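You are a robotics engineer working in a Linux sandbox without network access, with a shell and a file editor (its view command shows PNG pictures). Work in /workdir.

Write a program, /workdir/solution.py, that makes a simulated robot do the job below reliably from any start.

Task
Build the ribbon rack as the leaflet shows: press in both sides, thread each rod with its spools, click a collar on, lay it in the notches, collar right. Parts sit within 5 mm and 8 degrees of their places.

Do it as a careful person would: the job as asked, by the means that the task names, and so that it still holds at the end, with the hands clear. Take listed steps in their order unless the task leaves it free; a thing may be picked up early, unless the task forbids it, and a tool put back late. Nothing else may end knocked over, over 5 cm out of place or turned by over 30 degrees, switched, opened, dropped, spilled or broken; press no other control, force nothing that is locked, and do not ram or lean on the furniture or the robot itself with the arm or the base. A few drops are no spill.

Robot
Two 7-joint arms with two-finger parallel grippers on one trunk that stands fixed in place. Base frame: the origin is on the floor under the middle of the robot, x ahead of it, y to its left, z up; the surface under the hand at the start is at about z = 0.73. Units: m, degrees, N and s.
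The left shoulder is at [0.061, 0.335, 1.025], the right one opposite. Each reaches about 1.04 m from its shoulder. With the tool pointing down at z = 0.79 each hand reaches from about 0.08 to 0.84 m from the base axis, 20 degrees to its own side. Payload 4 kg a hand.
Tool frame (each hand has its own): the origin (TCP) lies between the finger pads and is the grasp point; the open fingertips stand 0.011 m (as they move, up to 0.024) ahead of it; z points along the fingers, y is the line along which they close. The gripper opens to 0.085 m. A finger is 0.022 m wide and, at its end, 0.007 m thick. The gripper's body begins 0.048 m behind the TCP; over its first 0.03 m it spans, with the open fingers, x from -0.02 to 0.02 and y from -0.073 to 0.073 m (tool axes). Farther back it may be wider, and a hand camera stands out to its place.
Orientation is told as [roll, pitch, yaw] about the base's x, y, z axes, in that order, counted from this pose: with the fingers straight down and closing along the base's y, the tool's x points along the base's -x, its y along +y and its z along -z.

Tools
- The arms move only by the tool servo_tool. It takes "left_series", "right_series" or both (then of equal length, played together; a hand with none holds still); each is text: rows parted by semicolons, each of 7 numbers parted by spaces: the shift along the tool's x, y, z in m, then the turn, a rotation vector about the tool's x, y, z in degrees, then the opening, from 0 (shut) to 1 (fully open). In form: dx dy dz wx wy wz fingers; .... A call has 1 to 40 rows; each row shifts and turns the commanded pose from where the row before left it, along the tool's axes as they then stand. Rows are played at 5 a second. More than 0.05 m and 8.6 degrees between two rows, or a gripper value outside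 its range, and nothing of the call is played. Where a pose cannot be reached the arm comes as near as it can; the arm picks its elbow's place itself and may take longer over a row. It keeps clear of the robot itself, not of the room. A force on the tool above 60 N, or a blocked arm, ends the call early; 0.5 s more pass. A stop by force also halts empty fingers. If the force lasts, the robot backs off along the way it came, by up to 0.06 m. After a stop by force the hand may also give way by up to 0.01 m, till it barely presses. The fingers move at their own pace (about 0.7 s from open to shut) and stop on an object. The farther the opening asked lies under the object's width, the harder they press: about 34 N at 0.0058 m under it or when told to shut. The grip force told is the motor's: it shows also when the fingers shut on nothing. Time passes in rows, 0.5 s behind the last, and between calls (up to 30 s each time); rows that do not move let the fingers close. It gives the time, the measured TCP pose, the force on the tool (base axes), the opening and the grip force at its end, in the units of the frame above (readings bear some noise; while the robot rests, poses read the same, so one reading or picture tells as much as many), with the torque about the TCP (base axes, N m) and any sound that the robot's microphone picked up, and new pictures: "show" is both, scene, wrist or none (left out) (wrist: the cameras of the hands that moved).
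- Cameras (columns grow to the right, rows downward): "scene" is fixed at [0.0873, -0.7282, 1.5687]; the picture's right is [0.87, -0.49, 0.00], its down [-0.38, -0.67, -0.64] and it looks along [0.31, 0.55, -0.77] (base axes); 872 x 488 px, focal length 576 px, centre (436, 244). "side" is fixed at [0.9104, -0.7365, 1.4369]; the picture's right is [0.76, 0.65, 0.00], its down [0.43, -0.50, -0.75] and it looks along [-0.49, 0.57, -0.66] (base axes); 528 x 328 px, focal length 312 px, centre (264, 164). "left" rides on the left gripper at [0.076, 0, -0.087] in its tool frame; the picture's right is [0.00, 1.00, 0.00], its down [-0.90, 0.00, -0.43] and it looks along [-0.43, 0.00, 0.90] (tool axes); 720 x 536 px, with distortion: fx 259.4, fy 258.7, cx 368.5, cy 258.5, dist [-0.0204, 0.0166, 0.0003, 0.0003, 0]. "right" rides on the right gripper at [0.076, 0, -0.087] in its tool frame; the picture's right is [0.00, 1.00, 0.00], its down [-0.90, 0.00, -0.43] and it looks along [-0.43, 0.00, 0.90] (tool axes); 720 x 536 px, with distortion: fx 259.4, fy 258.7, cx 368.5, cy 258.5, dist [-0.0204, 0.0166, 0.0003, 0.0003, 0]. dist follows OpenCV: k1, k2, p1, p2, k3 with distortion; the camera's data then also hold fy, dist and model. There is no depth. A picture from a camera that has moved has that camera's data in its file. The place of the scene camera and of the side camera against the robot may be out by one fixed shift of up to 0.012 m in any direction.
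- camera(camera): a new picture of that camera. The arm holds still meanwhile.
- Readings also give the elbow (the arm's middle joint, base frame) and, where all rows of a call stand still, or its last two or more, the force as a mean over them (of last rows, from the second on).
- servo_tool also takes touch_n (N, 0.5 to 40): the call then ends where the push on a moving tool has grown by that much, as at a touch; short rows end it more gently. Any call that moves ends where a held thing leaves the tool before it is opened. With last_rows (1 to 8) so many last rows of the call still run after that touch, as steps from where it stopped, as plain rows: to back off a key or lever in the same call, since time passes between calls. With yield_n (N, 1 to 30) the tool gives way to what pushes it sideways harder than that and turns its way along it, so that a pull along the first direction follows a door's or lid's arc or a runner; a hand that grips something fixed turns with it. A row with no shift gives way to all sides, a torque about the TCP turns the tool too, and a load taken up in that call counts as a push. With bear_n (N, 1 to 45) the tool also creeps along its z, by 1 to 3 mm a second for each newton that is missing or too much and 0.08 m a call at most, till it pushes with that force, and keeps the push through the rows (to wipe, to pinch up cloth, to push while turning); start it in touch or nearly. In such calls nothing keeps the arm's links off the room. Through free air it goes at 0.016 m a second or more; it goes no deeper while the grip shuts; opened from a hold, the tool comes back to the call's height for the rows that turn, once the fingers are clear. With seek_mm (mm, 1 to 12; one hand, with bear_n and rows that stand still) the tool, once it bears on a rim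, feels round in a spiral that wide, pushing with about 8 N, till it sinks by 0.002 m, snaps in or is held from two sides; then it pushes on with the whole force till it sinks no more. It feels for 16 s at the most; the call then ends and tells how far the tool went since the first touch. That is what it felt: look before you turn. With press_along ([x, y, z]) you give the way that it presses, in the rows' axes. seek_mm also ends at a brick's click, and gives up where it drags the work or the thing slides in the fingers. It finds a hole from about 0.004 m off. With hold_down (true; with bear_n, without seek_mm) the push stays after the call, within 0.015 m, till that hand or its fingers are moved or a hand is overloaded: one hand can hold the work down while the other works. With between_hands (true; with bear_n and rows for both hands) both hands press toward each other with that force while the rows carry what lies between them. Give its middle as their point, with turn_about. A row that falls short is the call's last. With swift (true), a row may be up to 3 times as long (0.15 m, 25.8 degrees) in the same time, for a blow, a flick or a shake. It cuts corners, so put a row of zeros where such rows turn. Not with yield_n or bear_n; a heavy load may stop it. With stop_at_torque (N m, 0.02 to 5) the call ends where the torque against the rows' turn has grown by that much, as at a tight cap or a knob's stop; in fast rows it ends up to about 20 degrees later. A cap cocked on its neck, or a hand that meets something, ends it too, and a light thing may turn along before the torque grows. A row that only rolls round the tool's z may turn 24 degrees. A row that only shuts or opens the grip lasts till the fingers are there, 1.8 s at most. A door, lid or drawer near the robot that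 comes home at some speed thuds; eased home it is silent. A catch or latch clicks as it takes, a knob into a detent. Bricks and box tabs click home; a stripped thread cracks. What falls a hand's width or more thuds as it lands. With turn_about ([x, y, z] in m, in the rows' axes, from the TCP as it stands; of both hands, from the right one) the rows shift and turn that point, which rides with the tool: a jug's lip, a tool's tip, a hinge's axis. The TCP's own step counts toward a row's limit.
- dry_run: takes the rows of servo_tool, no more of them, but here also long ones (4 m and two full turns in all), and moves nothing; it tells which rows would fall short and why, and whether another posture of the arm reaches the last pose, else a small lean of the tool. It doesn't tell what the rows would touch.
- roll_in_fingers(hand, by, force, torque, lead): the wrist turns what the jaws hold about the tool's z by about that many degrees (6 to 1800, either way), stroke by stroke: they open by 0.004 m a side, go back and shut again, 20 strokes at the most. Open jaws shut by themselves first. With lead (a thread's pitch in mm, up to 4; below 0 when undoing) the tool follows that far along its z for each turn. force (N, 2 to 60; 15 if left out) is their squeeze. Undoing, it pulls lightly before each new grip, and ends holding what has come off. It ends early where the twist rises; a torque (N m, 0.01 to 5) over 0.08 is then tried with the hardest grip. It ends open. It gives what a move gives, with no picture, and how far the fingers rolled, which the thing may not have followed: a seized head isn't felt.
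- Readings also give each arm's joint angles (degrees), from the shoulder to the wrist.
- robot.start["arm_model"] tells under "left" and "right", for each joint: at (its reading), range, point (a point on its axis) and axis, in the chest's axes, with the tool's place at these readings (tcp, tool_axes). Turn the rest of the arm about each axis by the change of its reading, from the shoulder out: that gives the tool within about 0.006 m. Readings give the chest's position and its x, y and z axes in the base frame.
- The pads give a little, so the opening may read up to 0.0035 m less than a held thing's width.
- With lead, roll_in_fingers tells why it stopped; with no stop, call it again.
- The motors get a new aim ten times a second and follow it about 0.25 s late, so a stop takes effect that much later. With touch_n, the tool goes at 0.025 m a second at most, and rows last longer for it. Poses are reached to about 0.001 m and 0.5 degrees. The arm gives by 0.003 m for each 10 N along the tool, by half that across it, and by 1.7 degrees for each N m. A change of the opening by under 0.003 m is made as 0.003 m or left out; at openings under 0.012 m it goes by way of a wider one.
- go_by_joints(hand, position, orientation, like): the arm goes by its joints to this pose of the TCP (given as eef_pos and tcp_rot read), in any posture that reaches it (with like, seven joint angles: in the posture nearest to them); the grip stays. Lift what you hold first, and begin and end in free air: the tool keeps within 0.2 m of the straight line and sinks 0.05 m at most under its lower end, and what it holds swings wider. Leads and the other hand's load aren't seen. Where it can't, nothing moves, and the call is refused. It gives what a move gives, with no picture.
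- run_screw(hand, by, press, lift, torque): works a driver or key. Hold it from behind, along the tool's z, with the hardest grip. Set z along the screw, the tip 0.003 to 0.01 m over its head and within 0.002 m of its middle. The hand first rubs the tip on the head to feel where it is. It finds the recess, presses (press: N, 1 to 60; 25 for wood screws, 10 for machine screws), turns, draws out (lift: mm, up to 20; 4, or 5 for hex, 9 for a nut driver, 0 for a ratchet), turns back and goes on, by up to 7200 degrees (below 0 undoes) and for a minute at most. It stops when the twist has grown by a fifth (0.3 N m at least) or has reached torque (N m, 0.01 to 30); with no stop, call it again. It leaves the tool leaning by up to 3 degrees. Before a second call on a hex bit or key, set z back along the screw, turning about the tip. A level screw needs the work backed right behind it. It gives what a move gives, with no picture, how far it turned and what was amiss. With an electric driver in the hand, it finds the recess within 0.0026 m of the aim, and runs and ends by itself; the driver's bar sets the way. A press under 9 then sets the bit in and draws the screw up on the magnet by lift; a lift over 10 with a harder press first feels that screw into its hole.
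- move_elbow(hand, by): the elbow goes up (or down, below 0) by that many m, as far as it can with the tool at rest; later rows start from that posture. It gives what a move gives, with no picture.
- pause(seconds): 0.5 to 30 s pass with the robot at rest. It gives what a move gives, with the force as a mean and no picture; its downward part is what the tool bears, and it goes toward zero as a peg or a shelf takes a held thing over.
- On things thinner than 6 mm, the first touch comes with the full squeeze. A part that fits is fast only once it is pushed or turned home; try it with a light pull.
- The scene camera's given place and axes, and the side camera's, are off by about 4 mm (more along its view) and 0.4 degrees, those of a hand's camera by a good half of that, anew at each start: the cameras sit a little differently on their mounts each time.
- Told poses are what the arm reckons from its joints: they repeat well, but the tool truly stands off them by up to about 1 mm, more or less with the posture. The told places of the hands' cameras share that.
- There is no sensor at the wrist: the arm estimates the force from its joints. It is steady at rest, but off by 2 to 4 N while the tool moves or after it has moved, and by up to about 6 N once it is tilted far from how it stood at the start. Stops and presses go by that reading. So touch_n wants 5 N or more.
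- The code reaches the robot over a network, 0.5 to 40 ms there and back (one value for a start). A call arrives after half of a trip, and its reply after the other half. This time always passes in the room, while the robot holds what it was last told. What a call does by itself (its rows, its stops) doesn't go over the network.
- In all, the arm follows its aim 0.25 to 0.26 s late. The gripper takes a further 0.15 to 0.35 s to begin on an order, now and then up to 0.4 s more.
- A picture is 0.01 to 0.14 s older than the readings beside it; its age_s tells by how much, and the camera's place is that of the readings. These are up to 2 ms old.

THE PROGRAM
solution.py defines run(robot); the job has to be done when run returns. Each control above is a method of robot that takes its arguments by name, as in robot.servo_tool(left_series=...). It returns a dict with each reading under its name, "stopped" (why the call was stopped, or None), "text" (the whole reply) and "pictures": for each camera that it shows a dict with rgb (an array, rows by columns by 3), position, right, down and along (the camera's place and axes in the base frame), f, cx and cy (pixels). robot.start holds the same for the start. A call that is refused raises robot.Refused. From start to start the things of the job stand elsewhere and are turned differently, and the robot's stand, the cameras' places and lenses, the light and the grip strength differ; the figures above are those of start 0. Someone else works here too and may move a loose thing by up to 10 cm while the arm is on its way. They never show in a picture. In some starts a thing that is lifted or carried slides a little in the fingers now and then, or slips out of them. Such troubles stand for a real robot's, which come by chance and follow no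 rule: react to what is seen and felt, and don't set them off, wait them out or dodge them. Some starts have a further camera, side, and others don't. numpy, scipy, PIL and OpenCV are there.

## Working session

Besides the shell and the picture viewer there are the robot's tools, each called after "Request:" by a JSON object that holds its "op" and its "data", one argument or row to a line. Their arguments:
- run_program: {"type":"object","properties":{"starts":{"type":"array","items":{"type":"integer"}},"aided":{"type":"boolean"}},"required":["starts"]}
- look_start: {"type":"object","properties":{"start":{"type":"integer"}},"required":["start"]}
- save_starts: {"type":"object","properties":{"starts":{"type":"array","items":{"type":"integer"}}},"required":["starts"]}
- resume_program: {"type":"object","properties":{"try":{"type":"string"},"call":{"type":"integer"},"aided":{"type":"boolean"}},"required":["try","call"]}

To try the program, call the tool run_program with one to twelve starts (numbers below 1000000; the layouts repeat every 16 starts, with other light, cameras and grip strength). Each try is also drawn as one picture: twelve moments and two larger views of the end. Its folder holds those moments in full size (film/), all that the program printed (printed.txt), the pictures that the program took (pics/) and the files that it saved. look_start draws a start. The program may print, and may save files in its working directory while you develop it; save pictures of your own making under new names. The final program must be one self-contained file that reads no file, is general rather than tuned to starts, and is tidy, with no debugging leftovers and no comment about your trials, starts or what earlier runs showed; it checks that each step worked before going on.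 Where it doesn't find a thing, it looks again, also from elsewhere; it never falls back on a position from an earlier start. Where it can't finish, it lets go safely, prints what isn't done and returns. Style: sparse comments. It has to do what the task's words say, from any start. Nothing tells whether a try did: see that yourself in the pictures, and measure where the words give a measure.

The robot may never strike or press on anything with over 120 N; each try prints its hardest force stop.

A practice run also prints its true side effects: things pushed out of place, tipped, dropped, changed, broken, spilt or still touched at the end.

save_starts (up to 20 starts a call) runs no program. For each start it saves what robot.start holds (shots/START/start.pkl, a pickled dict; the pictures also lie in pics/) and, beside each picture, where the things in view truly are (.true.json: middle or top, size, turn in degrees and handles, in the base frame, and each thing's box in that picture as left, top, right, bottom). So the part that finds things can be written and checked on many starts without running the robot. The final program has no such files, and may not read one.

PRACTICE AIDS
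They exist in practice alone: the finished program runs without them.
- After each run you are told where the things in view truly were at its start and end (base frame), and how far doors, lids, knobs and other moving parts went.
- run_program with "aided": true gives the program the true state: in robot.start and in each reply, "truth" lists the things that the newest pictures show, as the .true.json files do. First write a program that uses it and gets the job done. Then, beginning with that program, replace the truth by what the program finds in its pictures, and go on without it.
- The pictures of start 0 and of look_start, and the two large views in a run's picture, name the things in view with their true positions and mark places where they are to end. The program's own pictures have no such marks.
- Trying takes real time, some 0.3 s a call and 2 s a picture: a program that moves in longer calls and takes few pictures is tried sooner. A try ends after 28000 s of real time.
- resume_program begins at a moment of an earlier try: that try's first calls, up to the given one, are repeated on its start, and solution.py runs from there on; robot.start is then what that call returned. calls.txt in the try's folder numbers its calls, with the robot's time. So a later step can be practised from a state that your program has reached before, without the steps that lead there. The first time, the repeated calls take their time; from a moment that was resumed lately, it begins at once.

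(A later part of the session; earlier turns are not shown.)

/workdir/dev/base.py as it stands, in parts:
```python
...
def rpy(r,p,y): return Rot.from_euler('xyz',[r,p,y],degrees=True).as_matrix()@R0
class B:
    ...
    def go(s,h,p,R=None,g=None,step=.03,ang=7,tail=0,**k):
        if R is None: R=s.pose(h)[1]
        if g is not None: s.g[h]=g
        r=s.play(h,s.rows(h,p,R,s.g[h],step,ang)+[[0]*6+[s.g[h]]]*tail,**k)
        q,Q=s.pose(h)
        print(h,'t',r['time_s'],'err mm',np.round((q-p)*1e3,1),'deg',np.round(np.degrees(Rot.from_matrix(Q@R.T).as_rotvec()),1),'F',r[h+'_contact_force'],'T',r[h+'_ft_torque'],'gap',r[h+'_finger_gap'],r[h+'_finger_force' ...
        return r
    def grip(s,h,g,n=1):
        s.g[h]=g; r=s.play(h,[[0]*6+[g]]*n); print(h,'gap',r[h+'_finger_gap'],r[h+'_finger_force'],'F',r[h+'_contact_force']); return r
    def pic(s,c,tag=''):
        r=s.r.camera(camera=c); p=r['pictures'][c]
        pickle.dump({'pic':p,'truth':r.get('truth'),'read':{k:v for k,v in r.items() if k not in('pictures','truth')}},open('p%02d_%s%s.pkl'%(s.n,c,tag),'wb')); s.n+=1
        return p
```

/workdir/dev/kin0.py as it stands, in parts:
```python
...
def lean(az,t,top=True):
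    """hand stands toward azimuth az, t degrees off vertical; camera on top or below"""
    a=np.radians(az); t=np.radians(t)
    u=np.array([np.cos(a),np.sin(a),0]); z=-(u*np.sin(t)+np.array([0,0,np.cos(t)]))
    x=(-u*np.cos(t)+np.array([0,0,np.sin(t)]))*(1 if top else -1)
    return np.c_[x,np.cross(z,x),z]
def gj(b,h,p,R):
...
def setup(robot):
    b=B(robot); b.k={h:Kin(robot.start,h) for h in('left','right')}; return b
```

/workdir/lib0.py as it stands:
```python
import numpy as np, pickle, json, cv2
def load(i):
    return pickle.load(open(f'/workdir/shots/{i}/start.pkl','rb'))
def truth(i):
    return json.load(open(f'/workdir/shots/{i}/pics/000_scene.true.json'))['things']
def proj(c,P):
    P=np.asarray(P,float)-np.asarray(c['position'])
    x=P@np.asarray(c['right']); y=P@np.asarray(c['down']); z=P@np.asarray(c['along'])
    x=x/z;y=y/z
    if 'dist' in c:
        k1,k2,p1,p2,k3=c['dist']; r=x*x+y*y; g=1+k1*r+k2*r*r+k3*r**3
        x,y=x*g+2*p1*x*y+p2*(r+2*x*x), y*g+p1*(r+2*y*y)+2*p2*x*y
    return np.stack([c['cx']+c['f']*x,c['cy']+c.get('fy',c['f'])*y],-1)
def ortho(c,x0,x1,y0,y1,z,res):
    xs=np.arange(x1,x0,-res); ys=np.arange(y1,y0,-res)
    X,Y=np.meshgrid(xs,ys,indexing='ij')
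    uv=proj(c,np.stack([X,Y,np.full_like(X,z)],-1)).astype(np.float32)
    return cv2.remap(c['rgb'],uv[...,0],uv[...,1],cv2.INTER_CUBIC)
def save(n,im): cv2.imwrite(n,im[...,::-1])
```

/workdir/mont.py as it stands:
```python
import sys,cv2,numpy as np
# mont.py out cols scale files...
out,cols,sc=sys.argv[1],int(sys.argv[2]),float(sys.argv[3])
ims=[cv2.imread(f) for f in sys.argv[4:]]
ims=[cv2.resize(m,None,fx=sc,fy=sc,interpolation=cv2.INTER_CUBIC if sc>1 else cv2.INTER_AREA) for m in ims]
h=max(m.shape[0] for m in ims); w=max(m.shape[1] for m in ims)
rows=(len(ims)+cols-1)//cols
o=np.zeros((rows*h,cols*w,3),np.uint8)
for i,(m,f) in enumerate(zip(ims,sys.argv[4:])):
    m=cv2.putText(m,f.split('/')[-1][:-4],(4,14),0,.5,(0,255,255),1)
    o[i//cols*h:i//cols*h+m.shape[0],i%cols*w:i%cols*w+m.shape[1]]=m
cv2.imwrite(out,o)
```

```bash
cd /workdir/runs/003_start4; grep -v "^left_\|^right_\|^chest" printed.txt | cut -c1-330; ls pics/*.png | tr '\n' ' '; python3 /workdir/mont.py /workdir/v/m.png 4 0.68 $(ls pics/*_right.png pics/*_left.png| grep -v 000_)
```

```text
GJ left dt 4.8 from [-26.6, 40.5, -72.4, 88.3, 39.0, 80.0, 131.2] want [-33.   0. -15. 117. -37.  44.  71.] got [-37.7, 0.4, -20.0, 116.4, -36.9, 44.6, 70.5] err [ 0.1  0.2 -0.1] None fkerr [ 0.1 -0.1  0.2]
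time_s: 4.8
GJ right dt 11.4 from [-7.9, 18.3, -44.6, 85.2, 12.9, 81.7, 143.0] want [ 47.  18.   4. 101.  35.  40. -67.] got [47.4, 18.1, 4.2, 100.7, 35.9, 40.0, -67.2] err [0.1 0.4 0.4] None fkerr [ 0.4 -0.1  0.1]
right t 18.1 err mm [-0.8 -0.8 -0.7] deg [-0.2 -0.   0.1] F [-2.3, -1.1, 0.9] T [0.41, -0.29, 0.06] gap 0.0851 0.1 [48.0, 32.6, 12.0, 103.9, 44.1, 21.9, -77.5]
right t 20.0 err mm [-0.3  0.5  1. ] deg [-0.1  0.1 -0.1] F [-1.4, -2.3, 0.3] T [0.48, -0.31, 0.17] gap 0.0851 0.1 [73.2, 45.9, 39.2, 117.8, 48.7, -1.4, -98.5]
right t 21.7 err mm [ 0.7 -0.  -0.4] deg [ 0.3  0.2 -0.1] F [-0.7, -1.4, 0.1] T [0.4, -0.2, 0.15] gap 0.0851 0.1 [38.7, 44.9, 6.5, 99.4, 48.0, 16.1, -79.6]
right t 23.9 err mm [-1.8 -0.   0.7] deg [-0.  -0.1  0. ] F [-2.3, -2.1, 1.3] T [0.45, -0.4, 0.15] gap 0.0851 0.0 [31.6, 18.5, -9.6, 101.5, 33.8, 41.3, -62.3]
right t 26.4 err mm [ 0.5 -0.  -0.7] deg [-0.3  0.2  0.2] F [-3.1, 0.2, 0.9] T [0.2, -0.46, 0.12] gap 0.0851 0.0 [53.8, 29.7, 41.3, 124.9, 76.7, -6.6, -100.4]
right t 28.4 err mm [-1.3 -0.4 -0.1] deg [ 0.  -0.1 -0.1] F [-2.2, -1.8, 0.1] T [0.47, -0.38, 0.15] gap 0.0851 0.1 [8.2, 8.4, -13.1, 118.4, 35.2, 24.2, -49.0]
GJ right dt 4.8 from [8.2, 8.4, -13.1, 118.4, 35.2, 24.2, -49.0] want [-37.  49. -20.  72. -40.  88. -58.] got [-36.4, 48.9, -18.6, 72.1, -40.6, 88.4, -57.7] err [ 0.3  0.1 -0.1] None fkerr [0.3 0.3 0.5]
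right t 35.3 err mm [-0.5 -0.7 -0.4] deg [-0.   0.   0.3] F [0.4, -2.8, -0.2] T [0.23, -0.25, 0.21] gap 0.0851 0.0 [-31.5, 60.2, -18.2, 81.7, -42.2, 70.8, -45.0]
right t 36.4 err mm [ 0.3  0.  -0.1] deg [-0.1 -0.2  0.2] F [-0.3, -2.5, -0.4] T [0.26, -0.35, 0.16] gap 0.0851 0.0 [-29.9, 61.7, -18.7, 83.3, -43.5, 67.1, -43.3]
right t 38.5 err mm [ 0.5 -0.2  0.6] deg [-0.1 -0.1 -0.1] F [-1.0, -0.6, -0.7] T [0.09, -0.32, -0.05] gap 0.0851 0.0 [-40.1, 43.6, -18.8, 82.9, -40.3, 86.1, -52.2]
GJ right dt 8.3 from [-40.1, 43.6, -18.8, 82.9, -40.3, 86.1, -52.2] want [-10.  26. -15.  87. -25.  68.  96.] got [-11.1, 26.1, -16.7, 86.8, -24.5, 67.7, 95.3] err [ 0.4  0.  -0.1] None fkerr [-0.1  0.3 -0.2]
right t 48.7 err mm [-1.3  0.6  0.1] deg [0.2 0.1 0.1] F [0.4, -1.2, 1.4] T [0.03, -0.02, 0.14] gap 0.0851 0.2 [0.9, 37.7, -17.1, 80.9, -22.7, 57.1, 87.7]
right t 51.0 err mm [ 0.5 -0.3  0.4] deg [0.1 0.1 0.1] F [-1.8, -1.9, 1.1] T [0.26, -0.49, 0.05] gap 0.0851 0.1 [18.1, 25.7, -1.6, 100.6, -25.6, 28.8, 45.7]
right t 54.5 err mm [-0.6 -0.2  0. ] deg [-0.4  0.2  0.1] F [-1.7, -1.9, 0.4] T [0.35, -0.2, 0.1] gap 0.0851 0.0 [67.2, 41.4, 52.4, 82.0, -15.1, 61.6, -59.0]
right t 57.2 err mm [-0.8 -0.2 -1.9] deg [ 0.3 -0.4  0.2] F [-2.1, -2.4, 0.8] T [0.45, -0.36, 0.15] gap 0.0851 0.0 [65.0, -12.0, 65.2, 118.7, 15.7, 36.6, -7.4]
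GJ left dt 6.7 from [-37.6, 0.4, -19.9, 116.4, -36.9, 44.6, 70.5] want [-30.  32. -15. 105. -51.  74. -45.] got [-28.7, 32.2, -13.5, 105.4, -51.8, 74.8, -44.4] err [ 0.1 -0.2  0. ] None fkerr [-0.5 -0.4  0.1]
left t 66.0 err mm [-1.   0.1  0.1] deg [-0.   0.3 -0.1] F [-0.2, 0.6, 2.0] T [0.34, 0.1, 0.11] gap 0.0851 0.0 [-24.4, 52.0, -16.5, 111.5, -59.9, 54.6, -25.5]
left t 67.3 err mm [0.  0.  0.2] deg [0.1 0.1 0. ] F [-1.1, -0.4, 2.6] T [0.37, 0.13, 0.16] gap 0.0851 0.0 [-24.2, 58.8, -19.6, 111.2, -64.6, 53.0, -19.2]
left t 68.9 err mm [-0.6 -0.1  0.1] deg [0.1 0.1 0. ] F [-0.5, 2.1, 2.7] T [0.26, 0.13, 0.04] gap 0.0851 0.0 [-23.5, 48.8, -20.7, 112.8, -64.1, 56.3, -27.5]
left t 70.5 err mm [ 0.2  1.4 -0.1] deg [-0.4 -0.2  0.3] F [-0.2, 0.7, 1.3] T [0.18, 0.21, 0.1] gap 0.0851 0.0 [-32.8, 35.8, -16.8, 105.9, -53.3, 75.8, -41.6]
GJ left dt 8.5 from [-32.8, 35.8, -16.8, 105.9, -53.3, 75.8, -41.6] want [-29.  24. -27. 102. -31.  63. 109.] got [-30.2, 24.3, -29.0, 101.5, -30.1, 63.0, 108.4] err [ 0.1  0.3 -0.1] None fkerr [-0.5 -0.2 -0.3]
left t 81.5 err mm [ 0.5 -0.9  0. ] deg [ 0.2 -0.1 -0.1] F [0.3, -0.3, 2.6] T [0.36, 0.19, -0.1] gap 0.0851 0.0 [-24.7, 49.3, -30.2, 113.2, -33.8, 28.4, 124.4]
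left t 82.8 err mm [-0.4  0.7 -0.6] deg [ 0.1 -0.2  0.3] F [1.3, 0.1, 2.7] T [0.26, 0.3, -0.11] gap 0.0851 0.1 [-30.6, 49.0, -28.2, 112.4, -31.4, 32.9, 127.7]
left t 85.1 err mm [-0.4 -0.1  1.4] deg [-0.3  0.1  0. ] F [0.8, 0.9, 2.2] T [0.17, 0.21, -0.07] gap 0.0851 0.0 [-13.7, 32.1, -30.0, 108.2, -35.1, 40.8, 105.2]
left t 87.5 err mm [ 0.7  0.3 -0.4] deg [ 0.   0.1 -0.2] F [1.1, 2.7, 0.4] T [-0.15, 0.16, -0.18] gap 0.0851 0.1 [6.1, 19.9, -14.0, 112.3, -40.5, 18.2, 62.7]
left t 89.9 err mm [-0.2 -0.1  0. ] deg [0.2 0.2 0.2] F [0.1, 1.3, 0.2] T [-0.13, -0.09, -0.07] gap 0.0851 0.0 [81.0, 36.9, 62.4, 96.7, -27.0, 39.1, -14.6]
{'stopped': None, 'text': 'left hand would fall short: row 2, 3 (row 2: joint 4 at its end (1 is at the shoulder); short by 0.041 m and 0.0 degrees; no clear posture reaches the last pose from here)', 'left hand would fall short': 'row 2, 3 (row 2: joint 4 at its end (1 is at the shoulder); short by 0.041 m and 0.0 degrees; no c
pics/000_left.png pics/000_right.png pics/000_scene.png pics/000_side.png pics/005_right.png pics/007_right.png pics/010_right.png pics/013_right.png pics/019_right.png pics/021_right.png pics/026_right.png pics/028_right.png pics/031_right.png pics/036_left.png pics/038_left.png pics/040_left.png pics/046_left.png pics/048_left.png pics/051_left.png pics/053_left.png pics/055_left.png pics/057_scene.png 
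```

View /workdir/v/m.png

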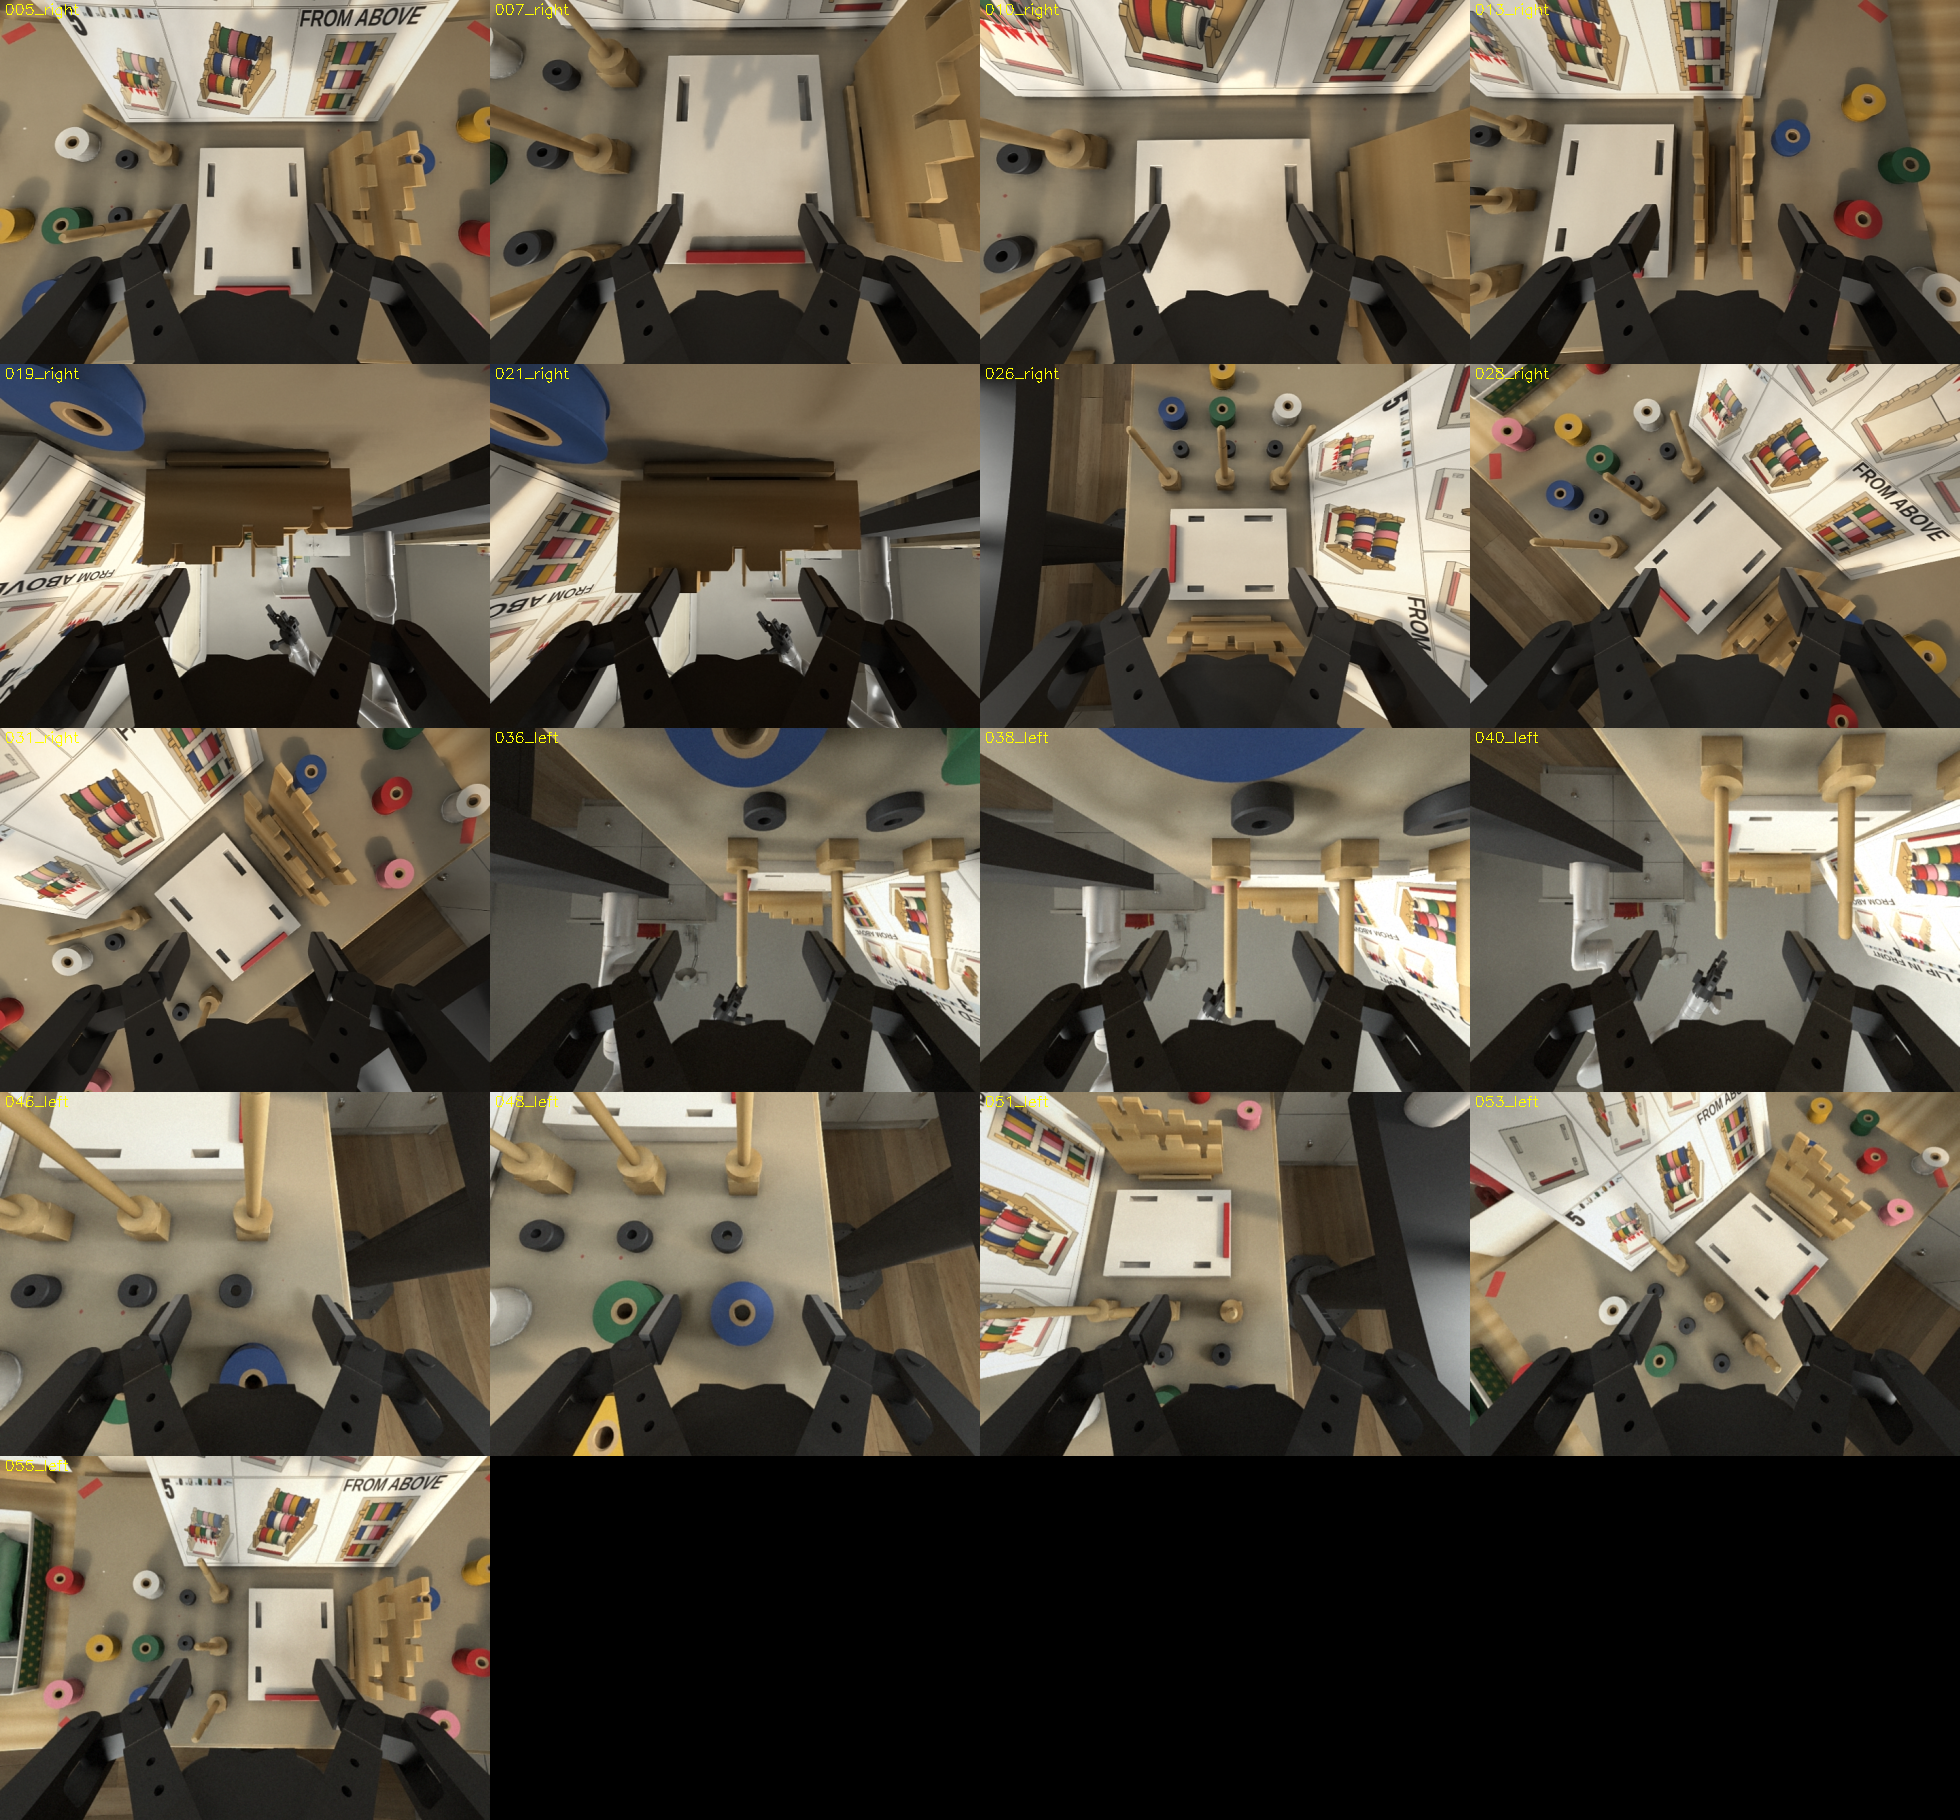

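```bash
cd /workdir; cat >> lib0.py <<'E'
import glob
def pk(run):
    fs=sorted(glob.glob(f'/workdir/runs/{run}*/p[0-9]*.pkl')); return [pickle.load(open(f,'rb')) for f in fs]
def plane(c,o,u,v,ur,vr,res,grid=.01,gain=1):
    us=np.arange(ur[0],ur[1],res); vs=np.arange(vr[1],vr[0],-res)
    U,V=np.meshgrid(us,vs)
    P=np.array(o)+U[...,None]*np.array(u)+V[...,None]*np.array(v)
    uv=proj(c,P).astype(np.float32)
    im=cv2.remap(c['rgb'],uv[...,0],uv[...,1],cv2.INTER_CUBIC)
    im=np.clip(im*float(gain),0,255).astype(np.uint8)
    if grid:
        ov=im.copy()
        for g in np.arange(np.ceil(ur[0]/grid),ur[1]/grid):
            x=int(round((g*grid-ur[0])/res)); cv2.line(ov,(x,0),(x,im.shape[0]),(0,255,255),1)
        for g in np.arange(np.ceil(vr[0]/grid),vr[1]/grid):
            y=int(round((vr[1]-g*grid)/res)); cv2.line(ov,(0,y),(im.shape[1],y),(0,255,255),1)
        im=cv2.addWeighted(im,.75,ov,.25,0)
        for g in np.arange(np.ceil(ur[0]/grid),ur[1]/grid):
            x=int(round((g*grid-ur[0])/res)); cv2.putText(im,'%d'%round(g*grid*1e3),(x+1,10),0,.35,(255,255,0),1)
        for g in np.arange(np.ceil(vr[0]/grid),vr[1]/grid):
            y=int(round((vr[1]-g*grid)/res)); cv2.putText(im,'%d'%round(g*grid*1e3),(1,y-1),0,.35,(255,255,0),1)
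    return im
E
python3 -c "
from lib0 import *
D=pk('003')
s=np.array([.579,-.175,.739])
a=plane(D[4]['pic'],s+[0,-.045,0],[1,0,0],[0,0,1],(-.11,.11),(-.01,.11),.00025,gain=2.2)
b=plane(D[5]['pic'],s+[0,-.045,0],[1,0,0],[0,0,1],(-.11,.11),(-.01,.11),.00025,gain=2.2)
c=plane(D[14]['pic'],s+[0,.005,0],[1,0,0],[0,0,1],(-.11,.11),(-.01,.11),.00025,gain=1)
d=plane(D[1]['pic'],s+[0,.005,0],[1,0,0],[0,0,1],(-.11,.11),(-.01,.11),.00025,gain=1)
save('v/m.png',np.vstack([np.hstack([a,b]),np.hstack([c,d])]))
ims=[plane(D[k]['pic'],s+[0,0,.016],[0,-1,0],[1,0,0],(-.23,-.03),(-.12,.12),.0003) for k in (1,6,14)]
save('v/m2.png',np.hstack(ims))
"
```

```text
(no output)
```

View /workdir/v/m.png

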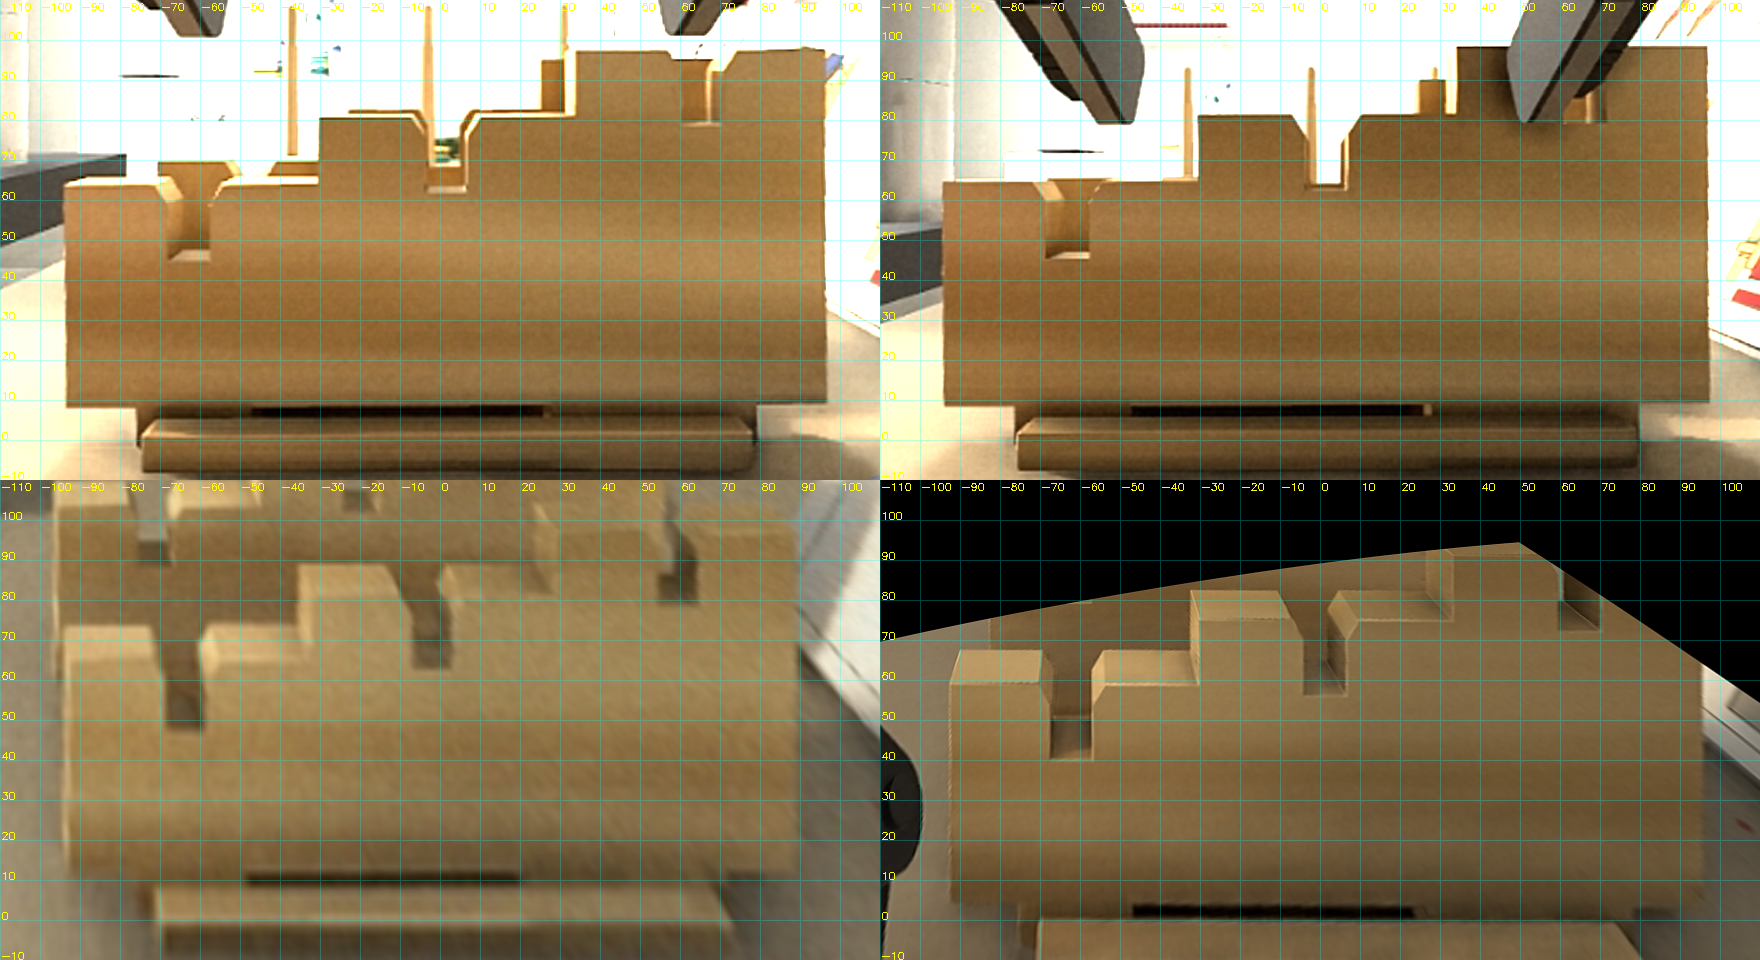

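View /workdir/v/m2.png

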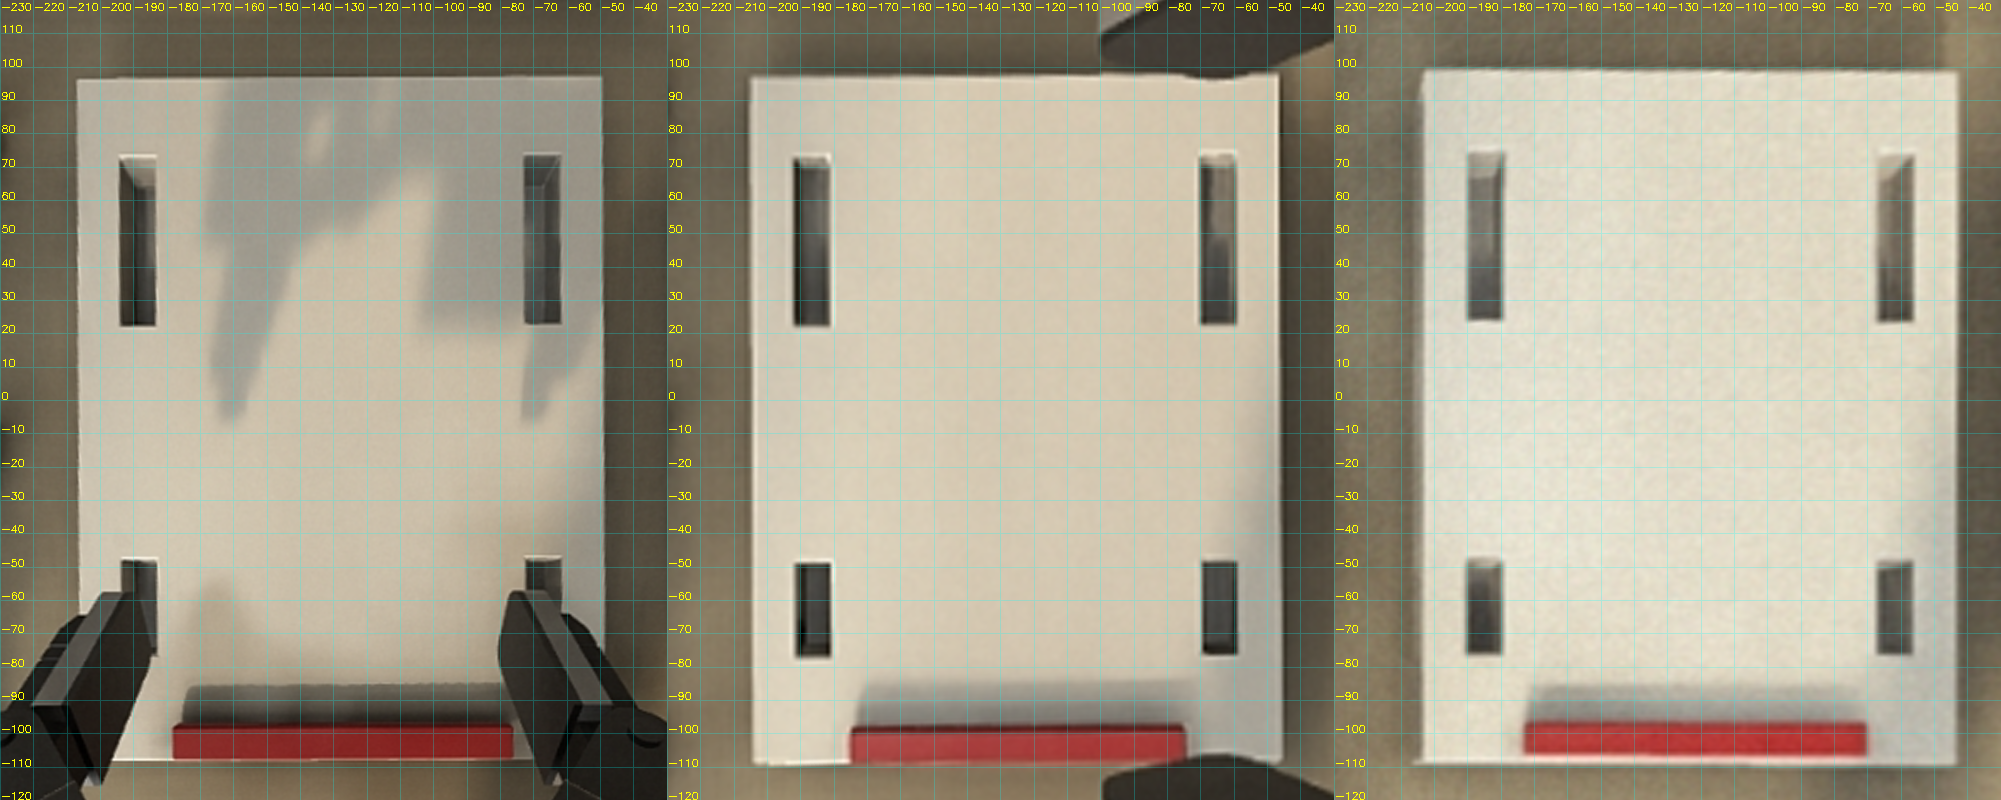

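```bash
cd /workdir; python3 -c "
from lib0 import *
D=pk('003')
s=np.array([.579,-.175,.739])
a=plane(D[13]['pic'],[.469,.22,.761],[0,-1,0],[1,0,0],(-.035,.035),(-.035,.035),.00014,grid=.005)
b=plane(D[12]['pic'],[.469,.155,.749],[0,-1,0],[1,0,0],(-.035,.035),(-.035,.035),.00014,grid=.005,gain=1.5)
c=plane(D[9]['pic'],[.469,.155,.739],[1,0,0],[0,0,1],(-.035,.035),(-.035,.035),.00014,grid=.005,gain=1.5)
h=np.hstack([a,b,c])
r=[plane(D[k]['pic'],[.469,.085,.739],[0,0,1],[1,0,0],(-.02,.19),(-.025,.025),.00014,grid=.005)[:,:h.shape[1]] for k in (10,11,12)]
save('v/m.png',np.vstack([h]+r))
"
```

```text
Traceback (most recent call last):
  File "<string>", line 10, in <module>
    save('v/m.png',np.vstack([h]+r))
                   ~~~~~~~~~^^^^^^^
ValueError: all the input array dimensions except for the concatenation axis must match exactly, but along dimension 1, the array at index 0 has size 1503 and the array at index 1 has size 1500
```

View /workdir/v/m.png

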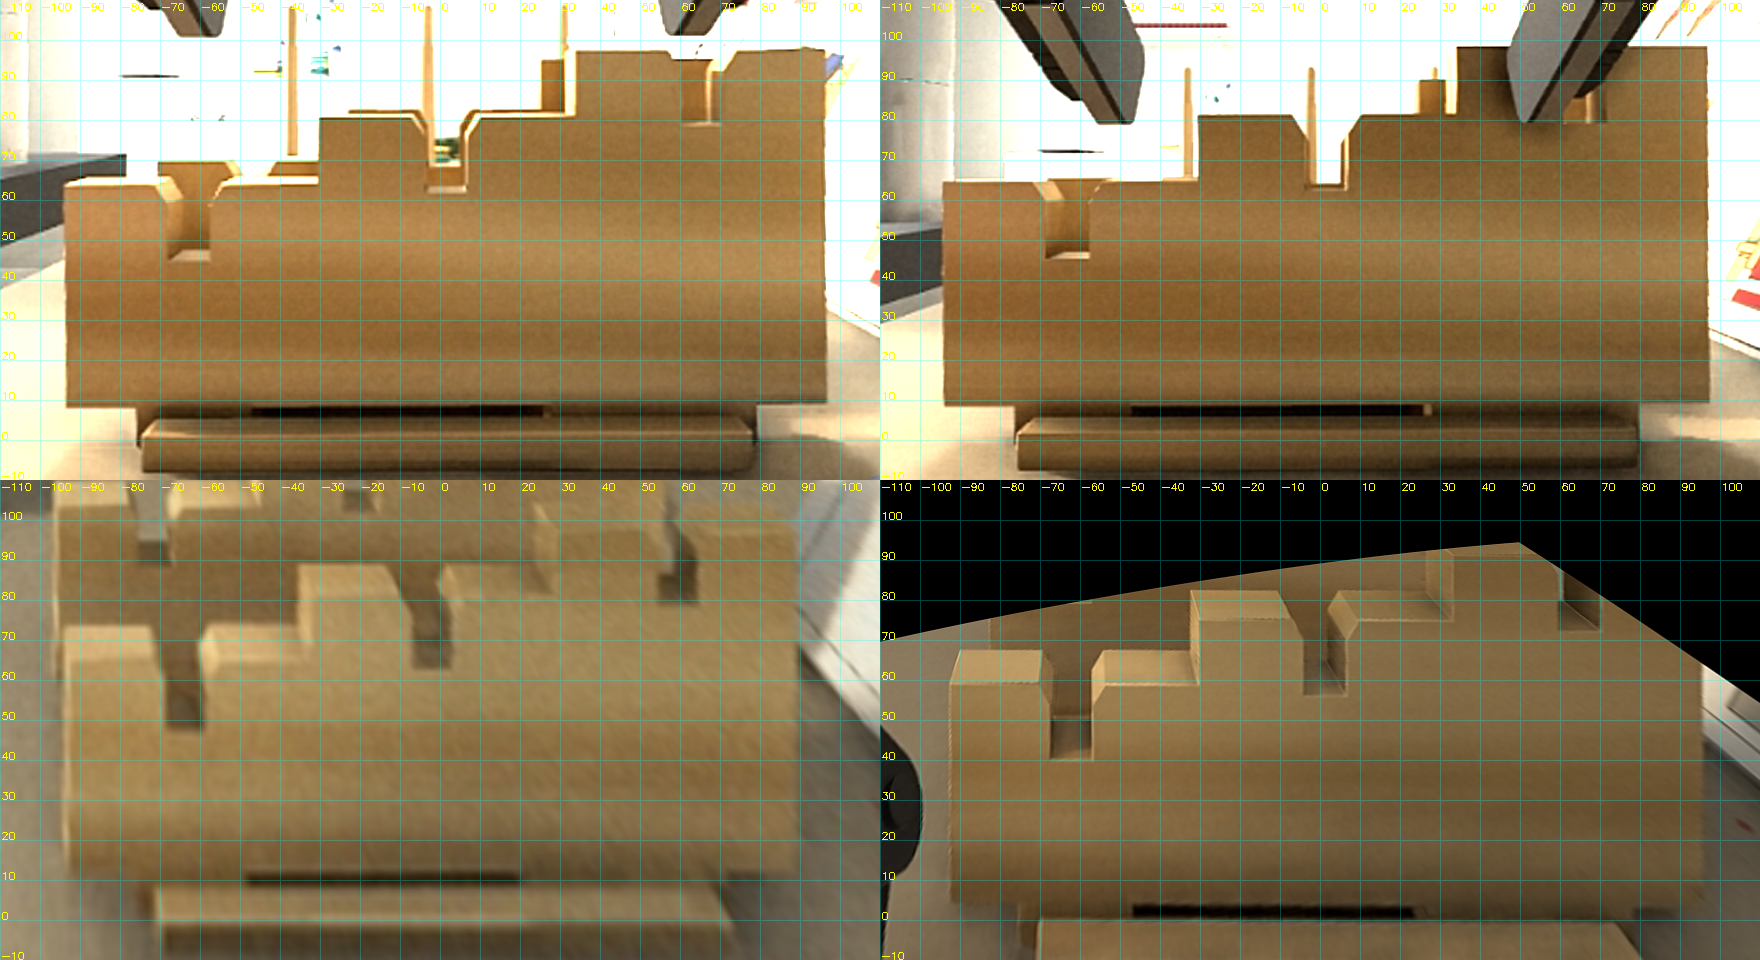

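```bash
cd /workdir; cat >> lib0.py <<'E'
def tile(ims,cols):
    h=max(m.shape[0] for m in ims); w=max(m.shape[1] for m in ims)
    o=np.zeros((-(-len(ims)//cols)*h,cols*w,3),np.uint8)
    for i,m in enumerate(ims): o[i//cols*h:i//cols*h+m.shape[0],i%cols*w:i%cols*w+m.shape[1]]=m
    return o
E
python3 -c "
from lib0 import *
D=pk('003')
a=plane(D[13]['pic'],[.469,.22,.761],[0,-1,0],[1,0,0],(-.035,.035),(-.035,.035),.00014,grid=.005)[:350]
b=plane(D[12]['pic'],[.469,.155,.749],[0,-1,0],[1,0,0],(-.035,.035),(-.025,.025),.00014,grid=.005,gain=1.5)
c=plane(D[9]['pic'],[.469,.155,.739],[1,0,0],[0,0,1],(-.035,.035),(-.025,.025),.00014,grid=.005,gain=1.5)
h=tile([a,b,c],3)
r=[plane(D[k]['pic'],[.469,.085,.739],[0,0,1],[1,0,0],(-.02,.19),(-.025,.025),.00014,grid=.005) for k in (10,11,12)]
save('v/m.png',tile([h]+r,1))
"
```

```text
(no output)
```

View /workdir/v/m.png

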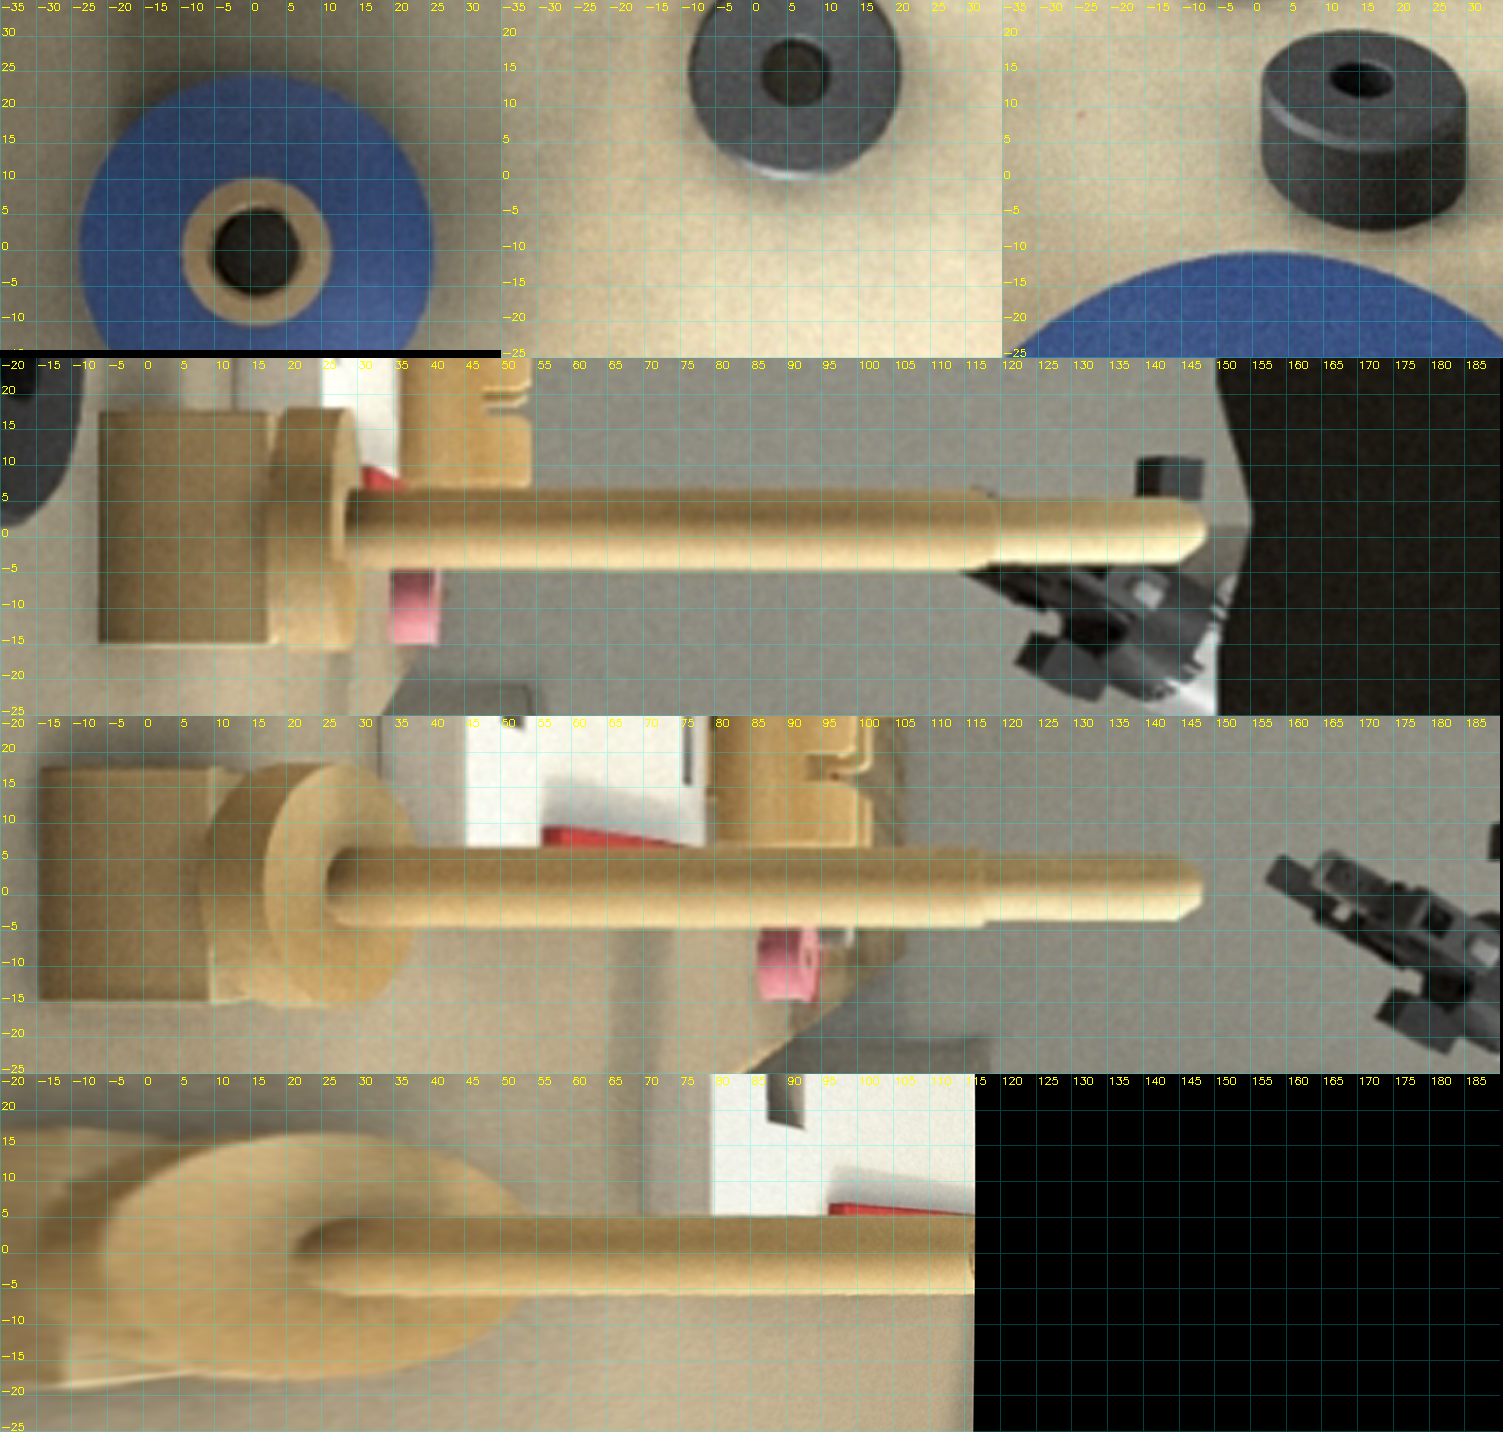

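```bash
cd /workdir; cat > dev/e3.py <<'E'
def run(robot):
    b=setup(robot)
    b.go('left',[.45,.25,1.1]); b.go('right',[.43,-.2,1.1])
    gj(b,'left',[.42,.07,1.05],rpy(0,0,90))
    # right camera looks along +y at the left gripper
    R=lean(-90,65,False)
    gj(b,'right',[.42,-.04,1.14],R)
    b.pic('right')
    b.grip('left',.6,3); b.pic('right'); b.pic('left')
    b.grip('left',.35,3); b.pic('right'); b.pic('left')
    b.grip('left',.12,3); b.pic('right'); b.pic('left')
    b.grip('left',0,3); b.pic('right'); b.pic('left')
    b.go('right',[.42,-.1,1.14],R)
    b.go('left',[.42,.07,1.05],rpy(0,0,180)); b.pic('right'); 
    b.grip('left',1,5); b.pic('right'); b.pic('left')
    b.go('right',[.42,-.15,1.25],R);b.pic('right')
    b.go('right',[.42,-.2,1.14],R)
    b.go('left',[.42,.07,1.05],rpy(0,0,225));b.go('left',[.42,.07,1.05],rpy(0,0,270));b.go('right',[.42,-.04,1.14],R); b.pic('right')
    b.grip('left',.6,3); b.pic('right')
    b.grip('left',.12,3); b.pic('right')
E
cat dev/base.py dev/kin0.py dev/e3.py > solution.py
```

```text
(no output)
```

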